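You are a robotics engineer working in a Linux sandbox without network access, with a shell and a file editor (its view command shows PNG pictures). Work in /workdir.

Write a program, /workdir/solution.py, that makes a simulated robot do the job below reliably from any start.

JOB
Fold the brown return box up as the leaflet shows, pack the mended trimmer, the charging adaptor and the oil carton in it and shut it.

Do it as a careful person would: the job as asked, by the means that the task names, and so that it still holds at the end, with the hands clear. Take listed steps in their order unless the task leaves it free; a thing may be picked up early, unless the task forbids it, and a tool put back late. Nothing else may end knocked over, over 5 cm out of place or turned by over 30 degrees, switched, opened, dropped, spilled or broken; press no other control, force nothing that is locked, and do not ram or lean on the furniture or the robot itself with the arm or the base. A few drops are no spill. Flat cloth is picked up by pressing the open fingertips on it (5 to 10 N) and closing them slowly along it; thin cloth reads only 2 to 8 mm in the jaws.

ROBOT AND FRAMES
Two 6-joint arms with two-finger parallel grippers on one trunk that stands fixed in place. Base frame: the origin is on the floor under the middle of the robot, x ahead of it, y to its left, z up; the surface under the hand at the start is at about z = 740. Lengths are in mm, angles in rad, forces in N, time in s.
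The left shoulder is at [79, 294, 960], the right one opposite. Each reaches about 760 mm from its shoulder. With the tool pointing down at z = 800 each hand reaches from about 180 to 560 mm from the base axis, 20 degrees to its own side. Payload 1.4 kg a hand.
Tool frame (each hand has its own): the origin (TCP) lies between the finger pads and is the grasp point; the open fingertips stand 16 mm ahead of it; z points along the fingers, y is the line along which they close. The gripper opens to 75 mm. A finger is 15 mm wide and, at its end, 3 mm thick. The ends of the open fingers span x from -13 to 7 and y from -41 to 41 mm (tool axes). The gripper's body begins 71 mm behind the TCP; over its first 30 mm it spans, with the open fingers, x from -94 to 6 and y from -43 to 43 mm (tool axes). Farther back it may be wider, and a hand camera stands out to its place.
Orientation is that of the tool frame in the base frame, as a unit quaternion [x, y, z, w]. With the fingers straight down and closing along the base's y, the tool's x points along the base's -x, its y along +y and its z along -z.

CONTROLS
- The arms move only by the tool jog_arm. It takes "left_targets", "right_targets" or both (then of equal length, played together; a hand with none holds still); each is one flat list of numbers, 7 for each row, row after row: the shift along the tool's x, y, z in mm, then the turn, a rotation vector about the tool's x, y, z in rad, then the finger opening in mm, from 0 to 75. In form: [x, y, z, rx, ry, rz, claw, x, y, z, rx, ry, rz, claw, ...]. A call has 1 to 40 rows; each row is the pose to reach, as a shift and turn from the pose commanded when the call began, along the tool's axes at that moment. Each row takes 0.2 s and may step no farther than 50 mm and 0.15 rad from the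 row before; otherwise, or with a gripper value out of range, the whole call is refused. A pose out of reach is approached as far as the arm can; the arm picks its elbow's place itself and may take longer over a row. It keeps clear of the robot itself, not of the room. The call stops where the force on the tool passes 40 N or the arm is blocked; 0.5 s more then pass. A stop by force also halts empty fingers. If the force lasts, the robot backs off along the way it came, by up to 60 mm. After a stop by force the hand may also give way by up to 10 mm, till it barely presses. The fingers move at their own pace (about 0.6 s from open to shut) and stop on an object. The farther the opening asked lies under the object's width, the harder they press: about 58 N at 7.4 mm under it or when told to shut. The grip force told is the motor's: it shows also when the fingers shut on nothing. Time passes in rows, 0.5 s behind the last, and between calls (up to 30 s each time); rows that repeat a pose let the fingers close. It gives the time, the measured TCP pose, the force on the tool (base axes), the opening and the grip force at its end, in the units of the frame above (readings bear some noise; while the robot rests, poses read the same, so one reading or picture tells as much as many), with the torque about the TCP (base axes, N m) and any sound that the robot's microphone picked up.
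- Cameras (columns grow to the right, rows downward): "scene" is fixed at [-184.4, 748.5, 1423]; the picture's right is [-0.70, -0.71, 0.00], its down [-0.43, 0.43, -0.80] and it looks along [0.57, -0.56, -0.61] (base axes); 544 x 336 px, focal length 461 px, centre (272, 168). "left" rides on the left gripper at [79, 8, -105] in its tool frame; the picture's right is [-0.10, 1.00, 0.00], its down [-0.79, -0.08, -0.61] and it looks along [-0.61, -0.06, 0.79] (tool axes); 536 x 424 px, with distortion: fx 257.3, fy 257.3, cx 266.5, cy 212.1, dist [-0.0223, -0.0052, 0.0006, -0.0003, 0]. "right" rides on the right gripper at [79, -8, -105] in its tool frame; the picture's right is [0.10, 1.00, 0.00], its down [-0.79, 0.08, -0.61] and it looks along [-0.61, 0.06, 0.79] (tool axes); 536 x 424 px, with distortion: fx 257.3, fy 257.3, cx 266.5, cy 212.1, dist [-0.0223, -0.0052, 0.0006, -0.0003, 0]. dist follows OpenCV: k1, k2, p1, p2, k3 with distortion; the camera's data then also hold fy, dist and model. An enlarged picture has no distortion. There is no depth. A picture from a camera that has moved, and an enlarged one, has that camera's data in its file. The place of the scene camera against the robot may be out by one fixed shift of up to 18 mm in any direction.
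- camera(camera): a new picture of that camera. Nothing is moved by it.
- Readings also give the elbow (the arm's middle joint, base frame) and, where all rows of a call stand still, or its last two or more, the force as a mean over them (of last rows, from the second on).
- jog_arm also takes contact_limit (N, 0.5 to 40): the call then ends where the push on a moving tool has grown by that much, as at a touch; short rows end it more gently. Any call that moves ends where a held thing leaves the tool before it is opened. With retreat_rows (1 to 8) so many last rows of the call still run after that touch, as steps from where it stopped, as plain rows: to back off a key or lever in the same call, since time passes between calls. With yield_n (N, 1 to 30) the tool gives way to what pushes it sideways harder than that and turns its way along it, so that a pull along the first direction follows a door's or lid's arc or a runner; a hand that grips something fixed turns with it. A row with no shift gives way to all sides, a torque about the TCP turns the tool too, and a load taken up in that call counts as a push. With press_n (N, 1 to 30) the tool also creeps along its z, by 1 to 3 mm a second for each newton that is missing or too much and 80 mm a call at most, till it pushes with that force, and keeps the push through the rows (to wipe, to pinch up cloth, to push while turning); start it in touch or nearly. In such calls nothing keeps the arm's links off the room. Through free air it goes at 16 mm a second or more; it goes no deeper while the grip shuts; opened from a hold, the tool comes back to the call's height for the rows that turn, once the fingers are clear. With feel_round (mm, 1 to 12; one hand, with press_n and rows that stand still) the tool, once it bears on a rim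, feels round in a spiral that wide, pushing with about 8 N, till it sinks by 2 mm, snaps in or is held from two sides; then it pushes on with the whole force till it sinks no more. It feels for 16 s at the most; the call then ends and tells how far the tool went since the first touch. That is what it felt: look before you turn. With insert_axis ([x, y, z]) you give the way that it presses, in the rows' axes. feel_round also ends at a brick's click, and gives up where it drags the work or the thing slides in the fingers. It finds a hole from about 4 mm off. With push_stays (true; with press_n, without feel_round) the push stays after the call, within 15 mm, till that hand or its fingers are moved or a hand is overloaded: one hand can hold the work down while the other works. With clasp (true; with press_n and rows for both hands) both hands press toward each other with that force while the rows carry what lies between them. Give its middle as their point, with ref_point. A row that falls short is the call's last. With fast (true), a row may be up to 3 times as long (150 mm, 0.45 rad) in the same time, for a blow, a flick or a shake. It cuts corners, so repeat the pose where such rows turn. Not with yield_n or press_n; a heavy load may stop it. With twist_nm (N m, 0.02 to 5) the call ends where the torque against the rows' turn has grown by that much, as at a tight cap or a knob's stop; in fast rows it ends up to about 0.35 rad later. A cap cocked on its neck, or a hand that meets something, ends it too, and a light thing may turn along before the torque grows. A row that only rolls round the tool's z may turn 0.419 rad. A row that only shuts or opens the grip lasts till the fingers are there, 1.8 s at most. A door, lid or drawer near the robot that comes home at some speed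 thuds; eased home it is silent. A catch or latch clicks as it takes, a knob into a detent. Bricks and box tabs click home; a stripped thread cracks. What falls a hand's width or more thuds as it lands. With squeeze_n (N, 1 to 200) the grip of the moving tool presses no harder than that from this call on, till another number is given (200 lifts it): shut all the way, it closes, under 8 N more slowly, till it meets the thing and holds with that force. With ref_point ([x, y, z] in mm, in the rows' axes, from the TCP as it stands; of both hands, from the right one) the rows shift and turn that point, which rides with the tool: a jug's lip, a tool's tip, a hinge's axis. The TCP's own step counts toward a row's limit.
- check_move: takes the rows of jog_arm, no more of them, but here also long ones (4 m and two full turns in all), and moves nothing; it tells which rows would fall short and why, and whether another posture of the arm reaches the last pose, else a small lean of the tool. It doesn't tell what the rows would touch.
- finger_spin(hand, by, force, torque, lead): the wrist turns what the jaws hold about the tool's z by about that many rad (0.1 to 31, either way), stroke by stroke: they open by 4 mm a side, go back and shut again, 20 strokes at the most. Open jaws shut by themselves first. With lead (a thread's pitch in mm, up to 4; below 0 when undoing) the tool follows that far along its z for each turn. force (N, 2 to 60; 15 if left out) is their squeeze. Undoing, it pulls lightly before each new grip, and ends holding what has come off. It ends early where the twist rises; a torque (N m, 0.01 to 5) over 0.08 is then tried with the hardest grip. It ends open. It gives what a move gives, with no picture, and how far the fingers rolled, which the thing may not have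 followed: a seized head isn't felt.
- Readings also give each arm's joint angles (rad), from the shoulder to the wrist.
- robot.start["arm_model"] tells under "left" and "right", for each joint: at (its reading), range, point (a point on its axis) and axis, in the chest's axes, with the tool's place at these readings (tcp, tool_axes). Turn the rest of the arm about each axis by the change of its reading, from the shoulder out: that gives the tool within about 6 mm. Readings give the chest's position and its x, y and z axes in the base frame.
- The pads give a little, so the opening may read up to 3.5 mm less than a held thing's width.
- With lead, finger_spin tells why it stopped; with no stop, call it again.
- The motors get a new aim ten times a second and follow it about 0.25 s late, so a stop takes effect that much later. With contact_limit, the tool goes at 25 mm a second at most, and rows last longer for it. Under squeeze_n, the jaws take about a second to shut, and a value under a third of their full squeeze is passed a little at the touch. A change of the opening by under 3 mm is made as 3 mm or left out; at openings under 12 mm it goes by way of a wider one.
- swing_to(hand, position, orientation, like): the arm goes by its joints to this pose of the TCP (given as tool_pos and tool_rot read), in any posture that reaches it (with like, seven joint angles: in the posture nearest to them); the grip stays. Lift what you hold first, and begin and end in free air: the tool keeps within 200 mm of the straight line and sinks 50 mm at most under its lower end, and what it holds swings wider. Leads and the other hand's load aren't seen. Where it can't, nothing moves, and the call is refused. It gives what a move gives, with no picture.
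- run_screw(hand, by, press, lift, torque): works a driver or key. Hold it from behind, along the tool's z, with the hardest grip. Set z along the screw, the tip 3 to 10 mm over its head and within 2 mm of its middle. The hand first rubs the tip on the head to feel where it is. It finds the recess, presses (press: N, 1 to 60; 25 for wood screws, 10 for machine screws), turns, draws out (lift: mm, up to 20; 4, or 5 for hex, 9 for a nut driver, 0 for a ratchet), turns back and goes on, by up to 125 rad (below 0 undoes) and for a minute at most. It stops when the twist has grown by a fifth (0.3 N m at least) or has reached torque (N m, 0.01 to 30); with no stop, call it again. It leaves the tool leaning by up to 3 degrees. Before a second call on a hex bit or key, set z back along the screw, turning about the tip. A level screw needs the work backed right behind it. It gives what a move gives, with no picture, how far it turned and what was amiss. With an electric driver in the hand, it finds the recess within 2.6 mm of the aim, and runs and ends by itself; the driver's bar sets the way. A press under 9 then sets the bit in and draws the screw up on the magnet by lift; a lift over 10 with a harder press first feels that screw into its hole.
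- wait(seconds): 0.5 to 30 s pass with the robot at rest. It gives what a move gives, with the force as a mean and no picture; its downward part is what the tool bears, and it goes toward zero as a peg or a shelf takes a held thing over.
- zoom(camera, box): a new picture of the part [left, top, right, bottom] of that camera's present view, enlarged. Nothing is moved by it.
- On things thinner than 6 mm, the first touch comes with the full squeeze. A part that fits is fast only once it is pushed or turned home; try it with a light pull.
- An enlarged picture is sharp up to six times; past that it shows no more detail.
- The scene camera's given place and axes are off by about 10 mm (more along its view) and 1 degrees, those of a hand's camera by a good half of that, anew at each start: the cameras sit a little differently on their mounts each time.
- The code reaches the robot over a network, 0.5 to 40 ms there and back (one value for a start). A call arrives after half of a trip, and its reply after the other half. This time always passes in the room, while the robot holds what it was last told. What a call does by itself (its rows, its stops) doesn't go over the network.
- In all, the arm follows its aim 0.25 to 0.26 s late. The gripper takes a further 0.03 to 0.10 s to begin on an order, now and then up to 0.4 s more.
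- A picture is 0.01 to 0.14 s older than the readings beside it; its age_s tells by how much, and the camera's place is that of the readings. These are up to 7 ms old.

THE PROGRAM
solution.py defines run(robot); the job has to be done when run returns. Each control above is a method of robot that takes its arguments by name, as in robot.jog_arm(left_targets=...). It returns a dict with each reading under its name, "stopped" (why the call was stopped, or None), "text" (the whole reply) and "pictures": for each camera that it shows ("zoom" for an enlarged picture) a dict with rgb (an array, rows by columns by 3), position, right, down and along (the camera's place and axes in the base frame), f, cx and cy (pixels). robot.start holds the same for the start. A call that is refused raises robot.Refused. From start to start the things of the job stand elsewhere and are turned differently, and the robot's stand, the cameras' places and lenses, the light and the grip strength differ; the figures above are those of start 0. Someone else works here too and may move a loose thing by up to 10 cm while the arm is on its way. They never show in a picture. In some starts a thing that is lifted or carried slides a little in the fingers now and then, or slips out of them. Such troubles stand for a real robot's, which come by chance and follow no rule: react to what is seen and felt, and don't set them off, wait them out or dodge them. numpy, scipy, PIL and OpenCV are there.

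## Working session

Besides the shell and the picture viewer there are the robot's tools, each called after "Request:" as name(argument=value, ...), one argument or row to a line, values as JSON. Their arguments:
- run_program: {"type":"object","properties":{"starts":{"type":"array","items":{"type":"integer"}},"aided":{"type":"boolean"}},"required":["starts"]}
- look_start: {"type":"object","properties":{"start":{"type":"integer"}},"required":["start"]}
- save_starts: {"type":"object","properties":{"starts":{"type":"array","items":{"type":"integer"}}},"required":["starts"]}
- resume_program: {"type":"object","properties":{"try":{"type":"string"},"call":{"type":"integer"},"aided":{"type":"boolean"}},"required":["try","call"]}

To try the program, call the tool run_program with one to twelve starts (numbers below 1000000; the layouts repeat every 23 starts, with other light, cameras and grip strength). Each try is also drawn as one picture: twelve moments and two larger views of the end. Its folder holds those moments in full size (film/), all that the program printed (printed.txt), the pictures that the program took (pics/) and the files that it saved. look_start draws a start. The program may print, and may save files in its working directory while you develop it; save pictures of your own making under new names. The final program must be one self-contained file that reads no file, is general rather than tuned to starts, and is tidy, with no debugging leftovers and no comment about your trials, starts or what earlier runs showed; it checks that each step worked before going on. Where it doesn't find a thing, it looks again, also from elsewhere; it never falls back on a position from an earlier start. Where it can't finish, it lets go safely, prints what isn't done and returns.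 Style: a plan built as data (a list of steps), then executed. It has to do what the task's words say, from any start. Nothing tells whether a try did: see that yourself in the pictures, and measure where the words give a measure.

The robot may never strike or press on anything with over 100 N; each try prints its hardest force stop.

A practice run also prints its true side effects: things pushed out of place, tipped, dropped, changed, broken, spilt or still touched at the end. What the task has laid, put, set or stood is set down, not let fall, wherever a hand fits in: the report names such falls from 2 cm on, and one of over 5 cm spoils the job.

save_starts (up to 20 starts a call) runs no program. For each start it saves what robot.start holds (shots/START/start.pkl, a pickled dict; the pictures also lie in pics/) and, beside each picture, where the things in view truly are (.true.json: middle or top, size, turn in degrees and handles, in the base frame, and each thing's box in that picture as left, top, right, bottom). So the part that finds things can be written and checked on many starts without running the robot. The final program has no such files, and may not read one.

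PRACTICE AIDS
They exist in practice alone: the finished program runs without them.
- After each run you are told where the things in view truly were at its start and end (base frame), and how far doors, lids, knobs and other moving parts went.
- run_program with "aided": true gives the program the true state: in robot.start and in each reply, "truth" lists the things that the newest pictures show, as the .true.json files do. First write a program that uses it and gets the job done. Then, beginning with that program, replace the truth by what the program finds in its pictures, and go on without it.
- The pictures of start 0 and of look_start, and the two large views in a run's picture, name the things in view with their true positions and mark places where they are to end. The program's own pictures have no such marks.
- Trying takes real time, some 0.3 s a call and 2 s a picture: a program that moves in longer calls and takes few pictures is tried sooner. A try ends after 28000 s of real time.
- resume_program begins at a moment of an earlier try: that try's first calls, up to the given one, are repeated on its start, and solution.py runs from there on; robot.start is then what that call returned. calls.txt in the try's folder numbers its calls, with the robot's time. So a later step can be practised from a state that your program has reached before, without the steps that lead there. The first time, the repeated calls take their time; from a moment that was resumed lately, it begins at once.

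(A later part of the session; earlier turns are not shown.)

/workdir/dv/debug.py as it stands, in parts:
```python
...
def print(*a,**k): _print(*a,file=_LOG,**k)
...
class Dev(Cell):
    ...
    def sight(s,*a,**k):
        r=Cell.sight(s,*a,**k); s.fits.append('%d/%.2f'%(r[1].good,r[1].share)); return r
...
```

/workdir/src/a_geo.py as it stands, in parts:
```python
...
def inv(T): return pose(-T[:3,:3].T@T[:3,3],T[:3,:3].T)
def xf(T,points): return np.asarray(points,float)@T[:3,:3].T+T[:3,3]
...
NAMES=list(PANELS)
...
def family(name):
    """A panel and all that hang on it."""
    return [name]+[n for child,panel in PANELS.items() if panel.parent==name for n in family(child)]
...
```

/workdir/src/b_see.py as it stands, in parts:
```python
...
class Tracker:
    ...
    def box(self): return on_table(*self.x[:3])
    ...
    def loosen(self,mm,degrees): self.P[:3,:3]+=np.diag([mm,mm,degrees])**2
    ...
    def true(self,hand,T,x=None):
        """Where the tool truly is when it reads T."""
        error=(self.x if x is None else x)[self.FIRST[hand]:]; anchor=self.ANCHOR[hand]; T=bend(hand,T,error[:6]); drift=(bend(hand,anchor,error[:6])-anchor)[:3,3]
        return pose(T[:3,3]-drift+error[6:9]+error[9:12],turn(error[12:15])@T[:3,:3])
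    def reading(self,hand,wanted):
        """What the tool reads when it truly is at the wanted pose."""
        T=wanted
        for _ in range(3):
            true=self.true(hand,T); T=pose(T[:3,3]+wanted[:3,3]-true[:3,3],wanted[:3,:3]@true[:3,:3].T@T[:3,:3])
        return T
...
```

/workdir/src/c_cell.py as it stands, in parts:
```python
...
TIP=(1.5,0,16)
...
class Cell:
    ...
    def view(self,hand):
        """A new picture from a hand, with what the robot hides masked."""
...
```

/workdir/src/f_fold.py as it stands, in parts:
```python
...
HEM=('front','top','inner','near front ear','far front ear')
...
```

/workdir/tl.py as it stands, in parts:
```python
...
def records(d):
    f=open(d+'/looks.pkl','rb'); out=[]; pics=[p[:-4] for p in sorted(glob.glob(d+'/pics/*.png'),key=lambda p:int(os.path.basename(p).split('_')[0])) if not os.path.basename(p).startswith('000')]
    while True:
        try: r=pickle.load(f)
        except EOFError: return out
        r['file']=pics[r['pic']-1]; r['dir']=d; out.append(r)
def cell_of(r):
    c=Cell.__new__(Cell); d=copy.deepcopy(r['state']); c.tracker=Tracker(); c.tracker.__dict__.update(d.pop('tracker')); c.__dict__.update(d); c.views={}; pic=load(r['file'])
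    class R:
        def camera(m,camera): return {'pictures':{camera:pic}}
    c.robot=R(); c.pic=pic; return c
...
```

View /workdir/tmp/i.png

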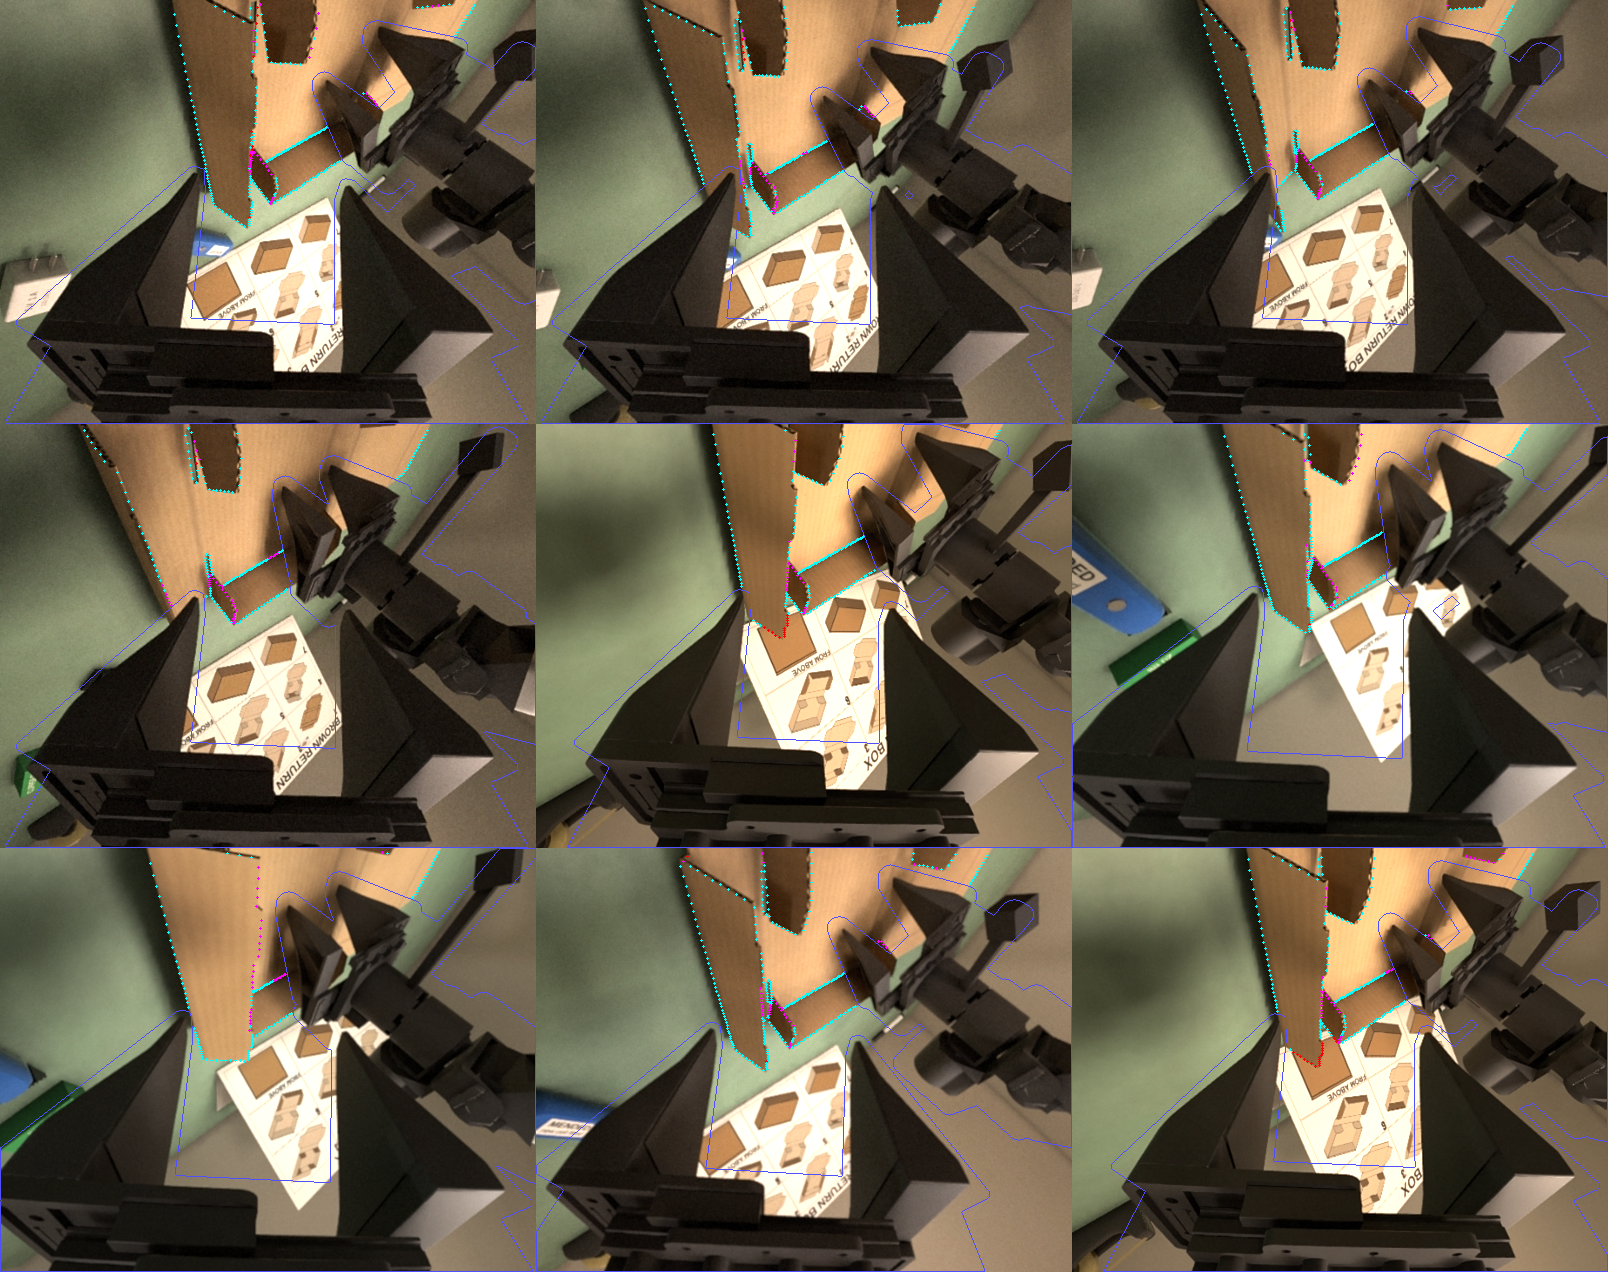

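```bash
cd /workdir; cat > tmp/w14.py <<'E'
import sys; sys.path.insert(0,'.')
from tl import *
from multiprocessing import Pool
def one(r):
    c=cell_of(r); h=r['hand']; c.view(h); c.tracker.loosen(2,.5); true={**c.angles,**{k:x for k,x in r['known'].items() if k in c.angles}}
    unknown={n for name in r['folds'] or () for n in family(name)}; names=[n for n in NAMES if n not in unknown]; locked=c.angles['top']>=50
    free=[n for n in names[1:] if c.angles[n]>6 and not (locked and n in HEM+('near','far'))]
    if not free: return None
    def tip(t): return xf(inv(t.box())@t.true(h,c.reading(h)),TIP)
    t0,s0=c.sight(h,true,names); t1,s1=c.sight(h,c.angles,names); a=time.time(); t2,s2=c.sight(h,c.angles,names,free); a=time.time()-a
    if s0.share<.6 or s0.good<40: return None
    return r['dir'][5:]+'#%d'%r['pic'],r['who'],np.linalg.norm(tip(t1)-tip(t0)),np.linalg.norm(tip(t2)-tip(t0)),s0.share,s1.share,s2.share,[(n,c.angles[n]-true[n],s2.angles[n]-true[n]) for n in free],a
R=[r for run in ('073_start12','073_start7','073_start2','073_start10','072_start17') for r in records('runs/'+run) if 'hand' in r and not (run=='073_start7' and r['pic']>151) and not (run=='073_start12' and r['pic']>82)][::2]
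with Pool(2) as p: out=[o for o in p.map(one,R) if o]
print(len(R),len(out)); A=np.array([o[2:7] for o in out]); np.set_printoptions(precision=2)
for q in (50,90,97): print(q,np.percentile(A[:,:2],q,axis=0),np.percentile(A[:,2:],100-q,axis=0))
E=np.array([e[1:] for o in out for e in o[7]]); print('angle err',np.percentile(np.abs(E),(50,90,98),axis=0),'time',np.mean([o[8] for o in out]))
for o in out:
    bad=[(n,round(a),round(b)) for n,a,b in o[7] if abs(b)>abs(a)+3]
    if o[3]>o[2]+1.5 or o[3]>4 or bad: print(o[0],o[1],np.array(o[2:7]),bad)
E
time python3 tmp/w14.py
```

```text
222 167
50 [0.54 0.48] [0.81 0.77 0.81]
90 [1.68 1.26] [0.69 0.62 0.65]
97 [3.15 2.03] [0.62 0.56 0.58]
angle err [[ 0.96  0.86]
 [ 3.88  3.26]
 [16.06 15.75]] time 0.12285857857344393
073_start12#23 slide [ 1.64 12.11  0.71  0.58  0.56] []
073_start7#151 lift_lid [4.19 4.31 0.61 0.26 0.35] [('far wing', 2, 8)]
real	0m30.887s
user	0m56.393s
sys	0m0.931s
```

```bash
cd /workdir; wc src/*; cat src/c_cell.py src/e_move.py
```

```text
  166   641 10714 src/a_geo.py
  245  1067 21346 src/b_see.py
  214  1199 16714 src/c_cell.py
   41   240  3092 src/d_survey.py
  179   835 12778 src/e_move.py
  244  1119 20664 src/f_fold.py
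   90   393  7926 src/g_lid.py
   30   172  1733 src/h_run.py
 1209  5666 94967 total
SECTION('Moving and looking')
TIP=(1.5,0,16)
class Way(namedtuple('Way','T width force at',defaults=(None,TIP))):
    """A waypoint in the box frame: the tool's pose, the opening, and the force that a point of the tool exerts."""
    def moved(self,d): return self._replace(T=shifted(self.T,d))
    def raised(self,height): return self.moved(UP*height).pushing(None)
    def pushing(self,force): return self._replace(force=force)
    def opened(self,width): return self._replace(width=width)
    def point(self): return xf(self.T,self.at)
def placed(point,R,at=TIP): return pose(point-R@np.asarray(at,float),R)
def lowest(tilt):
    """The x of the fingertip's corner that is lowest when the tool is tilted."""
    return 1.5 if tilt==0 else 7 if tilt>0 else -4
Option=namedtuple('Option','hand ways cost grip')
Choice=namedtuple('Choice','work helper spare')
Rating=namedtuple('Rating','room caps option')
PARK={'left':[pose([290,400,930],rz(15)@DOWN),pose([200,520,960],rz(50)@DOWN)],'right':[pose([300,-290,930],DOWN),pose([240,-400,960],rz(-30)@DOWN)]}
SEARCHES=(None,(25,5,range(-8,9,2)),(130,10,range(-24,25,4)),(240,12,range(-44,45,4)))
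class Cell:
    """The robot, and what it knows of the box and of the things round it."""
    def __init__(self,robot):
        self.robot=robot; self.reply=robot.start; self.tracker=Tracker(); self.mounts={}; self.casts={}; self.views={}; self.clicks=0
        self.commanded={hand:self.reading(hand) for hand in HANDS}; self.opening={hand:75. for hand in HANDS}
        self.angles=dict.fromkeys(NAMES[1:],0.); self.items={}; self.packed={}; self.leaflet=np.zeros((0,3)); self.table_edge=0.; self.table=np.zeros((len(TABLE_X),len(TABLE_Y)),bool)
    def reading(self,hand): return pose(self.reply[hand+'_tool_pos'],Rotation.from_quat(self.reply[hand+'_tool_rot']).as_matrix())
    def box(self): return self.tracker.box()
    def true(self,hand): return self.tracker.true(hand,self.reading(hand))
    def width(self,hand): return self.reply[hand+'_width']
    def lag(self,hand,way): return way.point()-xf(inv(self.box())@self.true(hand),way.at)
    def strain(self,hand,way,lag):
        """The force that holds the soft arm back by this lag."""
        R=self.box()[:3,:3]; return R.T@np.linalg.solve(compliance(hand,self.reading(hand),way.at)+.3*np.eye(3),R@lag)
    def wait(self,seconds): self.reply=self.robot.wait(seconds=seconds)
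    def command(self,hand,way):
        T=self.tracker.reading(hand,self.box()@way.T)
        return T if way.force is None else loaded(hand,T,self.box()[:3,:3]@way.force,way.at)
    def play(self,goals,step=40.,swivel=8.,rest=0,slips=4,**options):
        """Plays lists of (pose, opening) for each hand together. False if the robot stopped short.

        A stop because card shifts in the jaws is no reason to end: both hands then take their commands up again.
        """
        rows={hand:[] for hand in goals}; last=dict(self.commanded)
        for targets in zip(*goals.values()):
            d=np.array([twist(inv(last[hand])@T) for hand,(T,_) in zip(goals,targets)])
            count=int(max(np.linalg.norm(d[:,:3],axis=1).max()/step,np.linalg.norm(d[:,3:],axis=1).max()/swivel))+1
            for hand,(T,width) in zip(goals,targets):
                rows[hand]+=[(between(last[hand],T,(i+1)/count),width) for i in range(count)]; last[hand]=T
        rows={hand:r+r[-1:]*rest for hand,r in rows.items()}; total=len(next(iter(rows.values())))
        for first in range(0,total,40):
            targets={}
            for hand in rows:
                steps=[(twist(inv(self.commanded[hand])@T),width) for T,width in rows[hand][first:first+40]]
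                targets[hand+'_targets']=[float(x) for d,width in steps for x in (*d[:3],*np.radians(d[3:]),np.clip(width,0,75))]
            self.reply=self.robot.jog_arm(**targets,**options); self.clicks+=self.reply['text'].count('click'); stop=self.reply['stopped'] or ''
            for hand in rows: self.commanded[hand],self.opening[hand]=rows[hand][first:first+40][-1]
            if stop or 'out of reach' in self.reply['text']:
                still={hand:[(self.commanded[hand],self.opening[hand])]*total for hand in HANDS}; slip=re.search(r'row (\d+).*left the tool',stop)
                self.commanded.update({hand:self.reading(hand) for hand in (HANDS if stop else rows)})
                if not (slip and slips): return False
                done=min(first+int(slip[1]),total)-1
                return self.play({hand:r[done:] for hand,r in {**still,**rows}.items()},step=step,swivel=swivel,slips=slips-1,**options)
        return True
    def move(self,hand,*ways,**options): return self.play({hand:[(self.command(hand,way),way.width) for way in ways]},**options)
    def go(self,hand,*ways,**options):
        """Moves an empty hand through the ways, and insists on getting there."""
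        for way in ways:
            if not (self.move(hand,way,**options) or self.move(hand,way,**options) or np.linalg.norm(self.lag(hand,way))<15): raise Trouble('the %s hand is held up'%hand)
    def settle(self,hand,way,within=1.,axes=(1,1,1)):
        """Moves there and takes out the arm's lag. Returns the offset that this takes."""
        offset=np.zeros(3); self.go(hand,way,rest=1)
        for _ in range(3):
            lag=self.lag(hand,way)*axes
            if np.linalg.norm(lag)<within: break
            offset+=lag; self.move(hand,way.moved(offset),rest=1)
        return offset
    def follow(self,hand,ways,push=(0,0,0),most=11.,within=3.5,**options):
        """Leads the soft arm through the ways, pushing harder where it lags. Returns the last push."""
        push=np.array(push,float)
        for way in ways:
            for _ in range(3):
                if not self.move(hand,way.pushing(push+(0 if way.force is None else way.force)),rest=1,**options): raise Trouble('the %s hand is blocked'%hand)
                lag=self.lag(hand,way); size=np.linalg.norm(lag)+1e-9
                push=capped(push+self.strain(hand,way,lag)*max(0,1-1/size),most)
                if size<within: break
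        return push
    def back_off(self,hand,lift=60):
        T=self.reading(hand); width=min(self.width(hand)+20,75)
        for goal in (T,shifted(T,UP*lift/3),shifted(T,UP*lift)): self.play({hand:[(goal,width)]},step=20,rest=1)
    def things(self,skip=()):
        items={**self.items,**{name:self.box()@T for name,T in self.packed.items()}}
        return np.concatenate([self.leaflet]+[item_points(name,T) for name,T in items.items() if name not in skip])
    def obstacles(self,skip=()): return np.r_[xf(self.box(),card_points(self.angles,skip)),self.things(skip)]
    def room(self,hand,T,width,points):
        """The least room that an arm has to spare at T, in mm, and its capsules."""
        arm=posture(hand,T); caps=capsules(arm,T,width); joints=joint_room(arm.joints-self.tracker.joint_error(hand)); limit=min(3*joints,arm.reach)
        if limit<0: return limit-20,caps
        body=np.r_[hand_bulk(T,width),caps]; high=np.r_[body[:4],caps[4:]]; floor=(np.minimum(high[:,2],high[:,5])-high[:,6]).min()-TABLE
        tips=[x-self.table_edge-8 for x,_,z in xf(T,[(0,-width/2,16),(0,width/2,16)]) if z<TABLE+7]
        return min(3*joints-15,arm.reach-8,trunk_gap(caps)-12,floor-6,point_gap(body,points)-6,*tips),caps
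    def rate(self,option,points):
        box=self.box(); room,swept=99.,[]
        for way in option.ways:
            T=box@way.T; spare,caps=self.room(option.hand,T,way.width,points); room=min(room,spare); swept.append(caps)
            if room<-15: break
            if way.force is not None:
                T=loaded(option.hand,T,box[:3,:3]@way.force,way.at); arm=posture(option.hand,T); swept.append(capsules(arm,T,way.width))
                room=min(room,3*min(joint_room(arm.joints-self.tracker.joint_error(option.hand)),arm.reach)-9,trunk_gap(swept[-1])-12)
        return Rating(min(room,25),np.array(swept),option)
    def ranked(self,options,points,keep=12):
        """The ratings of the best options, by spare room less cost."""
        best=[]
        for option in sorted(options,key=lambda o:o.cost):
            if len(best)>=keep and 25-option.cost<=best[keep-1].room-best[keep-1].option.cost: break
            rating=self.rate(option,points)
            if rating.room>-8: best=sorted(best+[rating],key=lambda r:r.option.cost-r.room)
        return best[:keep]
    def parked(self): return [Option(hand,[Way(inv(self.box())@T,75)],2.*i,None) for hand in HANDS for i,T in enumerate(PARK[hand])]
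    def choose(self,work,helpers=None,skip=(),helper_skip=()):
        """The best pair of an option for the working hand and one for the other hand, which is parked if it has no task."""
        groups=[work] if helpers is None else [[o for o in work if o.hand==hand] for hand in HANDS]; points=self.obstacles(skip); best,choice=-np.inf,None
        ratings=[rating for group in groups for rating in self.ranked(group,points)]; helpers=self.parked() if helpers is None else helpers; points=self.obstacles(helper_skip)
        partners={hand:self.ranked([o for o in helpers if o.hand!=hand],points,60) for hand in {r.option.hand for r in ratings}}
        for a in ratings:
            for b in partners[a.option.hand]:
                cost=a.option.cost+b.option.cost
                if min(a.room,b.room)-cost>best:
                    room=min(a.room,b.room,arm_gap(a.caps[:,None],b.caps[None])-10)
                    if room>-8 and room-cost>best: best,choice=room-cost,Choice(a.option,b.option,room)
        if choice is None: raise Trouble('the arms do not reach there')
        return choice
    def travel(self,ways,step=45.):
        """Takes the hands through free air to their ways, by the first route that has room."""
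        points=self.obstacles(); start=dict(self.commanded); goal={**start,**{hand:self.command(hand,way) for hand,way in ways.items()}}; best=(-np.inf,None)
        routes=[[goal]]+[[{**start,hand:goal[hand]},goal] for hand in ways]+[[{**start,hand:T},{**goal,hand:T},goal] for hand in ways for T in PARK[hand]]
        for lift,route in product((0,50,110),routes):
            path={hand:[start[hand]] for hand in HANDS}
            for a,b in zip([start]+route,route):
                turns={hand:(posture(hand,b[hand]).joints-posture(hand,a[hand]).joints)*JOINT_SIGN for hand in HANDS}; count=int(np.abs(list(turns.values())).max()/6)+4
                for hand,t in product(HANDS,np.arange(1,count+1)/count):
                    T=bend(hand,a[hand],turns[hand]*t) if t<1 else b[hand]; height=a[hand][2,3]*(1-t)+b[hand][2,3]*t+lift*(a[hand] is not b[hand])*min(1,4*t,4*(1-t))
                    path[hand].append(shifted(T,UP*max(height-T[2,3],0)))
            rooms=[]
            for poses in zip(*path.values()):
                (left,caps),(right,other_caps)=[self.room(hand,T,75 if hand in ways else self.opening[hand],points) for hand,T in zip(HANDS,poses)]; rooms.append((left,right,arm_gap(caps,other_caps)-10))
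            rooms=np.array(rooms); spare=(rooms-np.minimum(np.minimum(rooms[0],rooms[-1])-3,10)).min()
            if spare>best[0]: best=(spare,path)
            if spare>=0: break
        if best[0]<-14: raise Trouble('there is no free way for the arms')
        if not self.play({hand:[(T,way.width) for T in best[1][hand][1:]] for hand,way in ways.items()},step=step,rest=1):
            if any(np.linalg.norm(self.lag(hand,way))>20 for hand,way in ways.items()): raise Trouble('an arm was stopped on its way')
    def camera(self,hand): return self.true(hand)@self.mounts.get(hand,MOUNT[hand])
    def view(self,hand):
        """A new picture from a hand, with what the robot hides masked."""
        view=View(self.robot.camera(camera=hand)['pictures'][hand],self.casts.get(hand)); self.tracker.fade(hand,self.reading(hand))
        if hand not in self.mounts and self.width(hand)>72:
            mount,share=fit_mount(view,MOUNT[hand])
            if share>.85: self.mounts[hand]=mount
        T=inv(self.camera(hand)); other=self.true(OTHER[hand]); width=self.width(OTHER[hand]); cube=lattice(*[(-.8,.8)]*3)
        links=[np.r_[c[:3]+cube*c[6],c[3:6]+cube*c[6]] for c in capsules(posture(OTHER[hand],other),other,width)[6:]]+[xf(other,hull) for hull in hand_hulls(width)]
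        view.mask=view.fill([xf(T@self.true(hand),hull) for hull in hand_hulls(self.width(hand))],5)|view.fill([xf(T,link) for link in links],10)
        self.views[hand]=view; return view
    def sight(self,hand,angles,names=NAMES,free=(),search=None,widest=30):
        """Fits the box to a hand's last picture, after a coarse search if asked. Returns the tracker as it would be then."""
        view=self.views[hand]; tracker=copy.deepcopy(self.tracker); arm=hand,self.reading(hand),self.mounts.get(hand,MOUNT[hand])
        if search:
            span,step,yaws=search; moved=tracker.box()@search_box(view,inv(tracker.box())@self.camera(hand),angles,names,span,step,yaws,.15)
            tracker.x[:3]=place_of(moved); tracker.loosen(step,step/3)
        camera,J,prior=tracker.predict(*arm); radius=np.clip(2.6*np.sqrt(np.trace(prior[:3,:3])),6,widest)
        sighting=fit_box(view,camera,prior,angles,[r for r in (30,22,16,10,6,3,2.5) if r<=radius],names,free); tracker.update(J,prior,sighting)
        return tracker,sighting
    def look(self,hand,folds=None,far=False,held=False):
        """Finds the box, and measures the folds {name: (low, high)}, in a new picture. False if the picture does not fit."""
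        folds=folds or {}; self.view(hand); self.tracker.loosen(2,.5); unknown={n for name in folds for n in family(name)}; names=[n for n in NAMES if n not in unknown]
        best=None
        for search in SEARCHES[:1 if held else 4 if far else 3]:
            tracker,sighting=self.sight(hand,self.angles,names,search=search)
            if best is None or sighting.good*sighting.share>1.15*best[1].good*best[1].share: best=tracker,sighting
            if best[1].good>=40 and best[1].share>(.75 if far or best[1].good<90 else .62): break
        tracker,sighting=best
        if sighting.good<25 or sighting.share<.5: return False
        self.casts.setdefault(hand,self.views[hand].cast); self.tracker=tracker; camera=inv(self.box())@self.camera(hand)
        for name in list(folds)*min(len(folds),2): self.angles[name]=scan_fold(self.views[hand],camera,self.angles,name,*folds[name])
        if folds: self.angles=self.sight(hand,self.angles,free=list(folds),widest=3)[1].angles
        return True
    def viewpoints(self,hand,target,height=130):
        """Options for a hand to look at a point of the box frame from above."""
        options=[]
        for yaw,tilt,rise in product(range(-180,180,30),(0,15,30),(0,60)):
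            R=rz(yaw)@DOWN@ry(-tilt); aim=unit(R@MOUNT[hand][:3,:3]@[0,-.3,1]); eye=target+aim*(height+rise+110)/aim[2]
            if xf(self.box(),target+(eye-target)*(DECK[2]-TABLE)/eye[2])[0]>DECK[0]+20: options.append(Option(hand,[Way(placed(eye,R,MOUNT[hand][:3,3]),75)],tilt*.4+rise*.05+abs(yaw)*.03,(yaw,tilt,rise)))
        return options
    def overlook(self,hand,folds=None):
        """Looks at the box from high above it, from several sides if need be."""
        for rating in self.ranked(self.viewpoints(hand,40*EV,170),self.obstacles())[:9:4]:
            self.travel({hand:rating.option.ways[0]})
            if self.look(hand,folds,far=True): return
        raise Trouble('the box is not to be seen')
    def locate(self,hand,folds=None):
        """Looks for the box from where the hand is and, failing that, from higher up."""
        if self.look(hand,folds): return
        start=Way(inv(self.box())@self.true(hand),self.opening[hand]); self.overlook(hand,folds); self.travel({hand:start})
    def bears(self,points):
        """Which points of the base frame lie where the table top has been seen."""
        i,j=[np.clip(np.searchsorted(axis,points[...,k]),0,len(axis)-1) for k,axis in enumerate((TABLE_X,TABLE_Y))]; return self.table[i,j]
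    def before_leaflet(self,points):
        """How far points of the base frame lie in front of the plane of the leaflet."""
        start,top,end=self.leaflet[[0,15,-16]]; return (points-start)@unit(np.cross(top-start,end-start))
    def spot(self,view,camera,name):
        """A thing's pose in a picture, and the quality of the fit."""
        return find_item(view,camera,name,lambda point:self.bears(point) and self.before_leaflet(np.r_[point,TABLE])>-10)
    def supposing(self,place,**angles):
        """A copy to plan with, in which the box lies elsewhere or is folded otherwise."""
        other=copy.copy(self); other.tracker=copy.deepcopy(self.tracker); other.tracker.x[:3]=place; other.angles={**self.angles,**angles}
        return other
SECTION('Holding and sliding the box')
HOME=np.array([412,135,0.])
WALL_PLACE=np.array([400,150,7.])
PACKING=np.array([412,105,4.])
def press_force(lean,most=17.):
    """The hardest push on the table that a hand leaning this much can make without sliding."""
    return min(most,6.8/sin(max(lean,1)))
def holds(points,press=15.,height=CARD+.4,yaws=range(-150,181,30),width=75.):
    """Options for holding the blank down at one of these points with the open fingertips."""
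    options=[]
    for hand,(i,point),yaw,lean in product(HANDS,enumerate(points),yaws,(0,20,-20,36,-36)):
        at=(lowest(lean),0,16); way=Way(placed([*point,height],rz(yaw)@DOWN@ry(-lean),at),width,-UP*press_force(abs(lean),press),at)
        options.append(Option(hand,[way,way.raised(85)],i*.7+abs(lean)*.12,(point,yaw,lean)))
    return options
def hold_down(cell,hand,way):
    cell.go(hand,way.raised(8),step=30); cell.move(hand,way.raised(0),way,step=8,rest=1)
def let_up(cell,hand,way):
    cell.move(hand,way.raised(0),step=15); cell.go(hand,way.raised(85))
def near(a,b,mm,degrees):
    d=place_of(inv(a)@b); return np.hypot(*d[:2])<mm and abs(d[2])<degrees
def partway(start,goal,part): return on_table(*place_of(start)*(1-part)+place_of(goal)*part)
def plan_slide(cell,goal,both):
    """The holds for drawing the box to the goal: one on the lid and one near the front, or a single one."""
    D=inv(cell.box())@goal; points=cell.obstacles()
    def drawn(options,*hands):
        ratings=[rating for hand in hands for rating in cell.ranked([o for o in options if o.hand==hand],points,40)]
        return [o._replace(ways=o.ways+[way._replace(T=D@way.T) for way in o.ways],cost=o.cost+max(6-room,0)) for room,_,o in ratings]
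    if both:
        floor=[(0,-115),(-55,-115),(0,-35),(-45,-35),(0,0)][0 if cell.angles['front']<8 else 2:]; front=holds([(0,-83),(-40,-83)],9,55,(90,-90)) if cell.angles['top']>=70 else holds(floor,9)
        choice=cell.choose(drawn(front,'right'),drawn(holds([(0,230),(-40,230),(0,180)],9),'left'),NAMES,NAMES); return choice.spare,choice[:2]
    parked=[o for o in cell.parked() if cell.rate(o,np.r_[points,cell.supposing(place_of(goal)).obstacles()]).room>0]
    choice=cell.choose(drawn(holds([(0,50),(0,10),(-40,30)]*(not cell.packed)+[(0,175)],10),*HANDS),parked,NAMES); return choice.spare,choice[:2]
def draw(cell,grips,goal):
    """Presses the fingertips on the card and draws it to the goal."""
    start=cell.box(); drawn,pushes={},{}
    for hand,way in grips.items(): hold_down(cell,hand,way)
    for hand,way in grips.items():
        drawn[hand]=way.moved(-cell.lag(hand,way)*(1,1,0)); pushes[hand]=capped((xf(inv(start)@goal,way.point())-way.point())*.2,2.)
    travel=max(np.linalg.norm(xf(inv(start)@goal,way.point())-way.point()) for way in grips.values()); end=min(1.1+6/travel,1.6)
    for part in (.4,.8,1,1,1):
        now=partway(start,goal,part*end); ways={hand:way._replace(T=inv(start)@now@way.T,force=way.force+pushes[hand]) for hand,way in drawn.items()}
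        moved=cell.play({hand:[(cell.command(hand,way),75)] for hand,way in ways.items()},step=12,swivel=3,rest=1); lags={hand:cell.lag(hand,way)*(1,1,0) for hand,way in ways.items()}
        if not moved or part==1 and np.linalg.norm(list(lags.values()),axis=1).max()<4: break
        pushes={hand:capped(pushes[hand]+cell.strain(hand,way,lags[hand])*(1,1,0),6.) for hand,way in ways.items()}
    for rise in (0,85):
        ends={hand:way.moved(-lags[hand]).raised(rise) for hand,way in ways.items()}; cell.play({hand:[(cell.command(hand,way),75)] for hand,way in ends.items()},step=20+rise/4)
    cell.tracker.set_box(shifted(partway(start,goal,part),-start[:3,:3]@np.mean(list(lags.values()),0)),10,6)
def slide(cell,goal):
    """Slides the box over the table. It takes both hands to turn it."""
    for _ in range(4):
        start=cell.box(); straight=pose(goal[:3,3],start[:3,:3]); plans=[]
        if near(start,goal,9,3): return
        stops=[(goal,1,True),(goal,.5,True)]+[(straight,part,False) for part in (1,.5,.25) if not near(start,straight,9/part,1)]
        for end,part,both in stops:
            stop=partway(start,end,part); plan=attempt(plan_slide,cell,stop,both) if both or can_slide(cell,stop,10) else None
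            if plan: plans.append((*plan,stop))
            if plan and plan[0]>0: break
        if not plans: return
        _,options,stop=max(plans,key=lambda plan:plan[0]); grips={o.hand:o.ways[0] for o in options if o.grip}
        cell.travel({o.hand:o.ways[bool(o.grip)] for o in options}); cell.locate(options[0].hand)
        if near(cell.box(),start,20,6): draw(cell,grips,stop); cell.wait(.5); cell.locate(options[0].hand)
def clearance(cell,T):
    """The room between the box, if it lay at T, and the loose things and the leaflet."""
    card=xf(T,card_points(cell.angles,above=-9)); things=[item_points(name,spot) for name,spot in cell.items.items()]
    return min([cell.before_leaflet(card).min()+12]+[cdist(card[:,:2],points[:,:2]).min() for points in things])
def can_slide(cell,goal,spare=22.):
    least=min(clearance(cell,cell.box())-1,14)
    if xf(goal,lattice((-76,76),(-80,80),[0]))[:,0].min()<cell.table_edge or xf(goal,220*EV)[0]<cell.table_edge+40 or clearance(cell,goal)<spare: return False
    return all(clearance(cell,partway(cell.box(),goal,part))>least for part in (.1,.25,.5,.75))
def attempt(plan,*arguments):
    try: return plan(*arguments)
    except Trouble: return None
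def merit(choices): return min(min(c.spare,8)-c.work.cost-c.helper.cost for c in choices) if choices else -np.inf
def best_place(cell,plan,good,home):
    """The merit of the best place for the box that it can be slid to, and that place. Places near home come first."""
    now=place_of(cell.box()); home=np.r_[np.clip(home[0],cell.table_edge+100,np.inf),home[1:]]; scale=np.array([1,1.5,.3])
    places=home+lattice(range(-120,121,20),range(-90,91,30),range(-24,33,8)); tried=[]; best=(-np.inf,None)
    order=np.linalg.norm((places-home)/scale,axis=1)+.25*np.linalg.norm((places-now)/scale,axis=1)
    for place in places[np.argsort(order)]:
        if len(tried)>=30 or best[0]>=good+3-len(tried)/4: break
        if any(np.linalg.norm((place-other)/scale)<15+1.2*len(tried) for other in tried) or not can_slide(cell,on_table(*place)): continue
        tried.append(place); value=merit(attempt(plan,cell.supposing(place)))
        if value>best[0]: best=value,on_table(*place)
    return best
def arrange(cell,plan,good=-4.,home=HOME):
    """Makes a plan, after sliding the box and clearing things away if the arms have too little room."""
    for turn in range(5):
        choices=attempt(plan,cell)
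        if merit(choices)>=good-2*turn: break
        value,goal=best_place(cell,plan,good,home); in_way=max(cell.items,key=lambda name:cell.items[name][1,3],default=None)
        if max(value,merit(choices))<good-3 and in_way and cell.items[in_way][1,3]>-190:
            bare=cell.supposing(place_of(cell.box())); bare.items={}
            if best_place(bare,plan,good,home)[0]>max(value,merit(choices))+3:
                set_aside(cell,in_way); continue
        if goal is None or value<merit(choices)+2 or near(cell.box(),goal,9,3): break
        slide(cell,goal)
    else: choices=attempt(plan,cell)
    if not choices: raise Trouble('the arms find no room for it')
    return choices
SECTION('Carrying the things')
def grasps(cell,name,goals):
    """Options for taking a thing by its sides and setting it down at one of the (pose in the box frame, cost) goals."""
    T=inv(cell.box())@cell.items[name]; options=[]
    length,width,_=ITEMS[name].size; off=min(length/4,18); variants=[(roll,0) for roll in (0,9,-9,18,-18)]+[(0,off),(0,-off)]
    for hand,flip,tilt,(roll,along),(goal,cost) in product(HANDS,(0,180),range(-42,43,7),variants,goals):
        G=pose([along,0,5+16*cos(tilt)],rz(flip)@DOWN@ry(tilt))
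        pick=Way(T@shifted(about(12*UP,rx(roll))@G,UP*30*sin(abs(roll))),width+30); put=Way(goal@G,width+10)
        options.append(Option(hand,[pick,put,pick.raised(80),put.raised(80)],abs(tilt)*.2+abs(roll)*.8+bool(along)*6+cost,(goal,flip,tilt,roll,along)))
    return options
def plan_carry(cell,name,goals):
    options=grasps(cell,name,goals); points=cell.obstacles([name]); picks={}
    for option in options:
        key=option.hand,option.grip[1:]
        if key not in picks: picks[key]=cell.rate(option._replace(ways=option.ways[::2]),points).room>-8
    return [cell.choose([o for o in options if picks[o.hand,o.grip[1:]]],skip=[name])]
def holding(cell,hand,name):
    _,width,height=ITEMS[name].size; return min(width,height)-5<cell.width(hand)<width+4
def take(cell,name,choice):
    """Goes to a thing, aims anew and grips it. False if it has moved so far that a new plan is needed."""
    hand,(pick,_,over,_)=choice.work[:2]; planned=cell.items[name]; grip=inv(planned)@cell.box()@pick.T
    ways={hand:over.opened(75),OTHER[hand]:choice.helper.ways[0]}; cell.travel(ways)
    for first in (True,False):
        T,quality=cell.spot(cell.view(hand),cell.camera(hand),name)
        if quality>FOUND-.15: cell.items[name]=T
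        elif first: find(cell,name); cell.travel(ways)
        T=cell.items[name]; T=cell.items[name]=T@pose([0,0,0],rz(180*(abs(place_of(inv(planned)@T)[2])>90)))
        if not near(planned,T,25,12): return False
        pick=pick._replace(T=inv(cell.box())@T@grip); offset=cell.settle(hand,pick.raised(38).opened(75),1.5)
    pick=pick.moved(offset); cell.move(hand,pick.raised(36),pick,step=10,rest=1)
    if cell.lag(hand,pick.moved(-offset))[2]>-8: cell.move(hand,pick.opened(0),rest=6,squeeze_n=24)
    if holding(cell,hand,name): return True
    cell.back_off(hand); find(cell,name); return False
def carry(cell,name,choice,height):
    """Takes a thing to its goal at this height and sets it down. False if it did not get there."""
    if not take(cell,name,choice): return False
    hand=choice.work.hand; goal=choice.work.grip[0]; put=choice.work.ways[1].opened(0); lifted=Way(inv(cell.box())@cell.true(hand),0).raised(height)
    start=cell.items.pop(name)
    try:
        cell.move(hand,lifted,step=15,rest=1)
        if holding(cell,hand,name): cell.travel({hand:put.raised(height)},step=25)
        if holding(cell,hand,name): cell.look(hand)
        if holding(cell,hand,name): put=put.moved(cell.settle(hand,put.raised(height),1.5))
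        arrived=holding(cell,hand,name)
        if arrived: cell.move(hand,put.raised(6),step=12); cell.move(hand,put.raised(-2),step=4,rest=2)
    except Trouble:
        arrived=False
        if holding(cell,hand,name): cell.move(hand,lifted,lifted.raised(-height-2),step=12,rest=2)
    below=cell.true(hand)[:3,3]; cell.items[name]=cell.box()@goal if arrived else on_table(*below[:2],place_of(start)[2])
    if arrived: cell.move(hand,put.raised(-1).opened(choice.work.ways[1].width),rest=3); cell.go(hand,choice.work.ways[3],step=20)
    else: cell.back_off(hand)
    T,quality=cell.spot(cell.view(hand),cell.camera(hand),name)
    if quality>FOUND-.15: cell.items[name]=T
    elif not arrived: find(cell,name)
    return arrived
def set_aside(cell,name):
    """Puts a thing on a free part of the table that is out of the box's way and within easy reach."""
    for _ in range(4):
        others=np.r_[cell.things([name]),xf(cell.box(),card_points(cell.angles,above=-9))]; goals=[]; now=cell.items[name]
        for x,y,yaw in product(range(290,541,50),(-220,-280,-340),(0,35,-35,70,-70)):
            T=on_table(x,y,place_of(now)[2]+yaw); points=item_points(name,T); room=cdist(points[:,:2],others[:,:2]).min()
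            if room>35 and cell.bears(points-[20,30,0]).all() and cell.before_leaflet(points).min()>20:
                goals.append((inv(cell.box())@T,max(60-room,0)*.2+np.linalg.norm((T-now)[:3,3])*.01+abs(x-420)*.015+abs(yaw)*.01))
        choice,=plan_carry(cell,name,sorted(goals,key=lambda goal:goal[1])[:24])
        if carry(cell,name,choice,38): return
    raise Trouble('the %s cannot be moved'%name)
def in_box(cell,name):
    points=item_corners(name,inv(cell.box())@cell.items[name]); return (np.abs(points[:,:2])<(104,88)).all()
def pack(cell,name):
    """Lays a thing in its place in the box."""
    goals=[(pose([ITEMS[name].slot,2,CARD],rz(yaw)),0.) for yaw in (90,-90)]
    def plan(cell): return plan_carry(cell,name,goals)
    if name in cell.packed: return
    if name not in cell.items: find(cell,name)
    for _ in range(6):
        if in_box(cell,name):
            cell.packed[name]=shifted(inv(cell.box())@cell.items.pop(name),UP*CARD); return
        if merit(attempt(plan,cell))<-8 and best_place(cell,plan,-4,PACKING)[0]<-8: set_aside(cell,name)
        choice,=arrange(cell,plan,-6,PACKING); carry(cell,name,choice,72)
    raise Trouble('the %s is not in the box'%name)
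```

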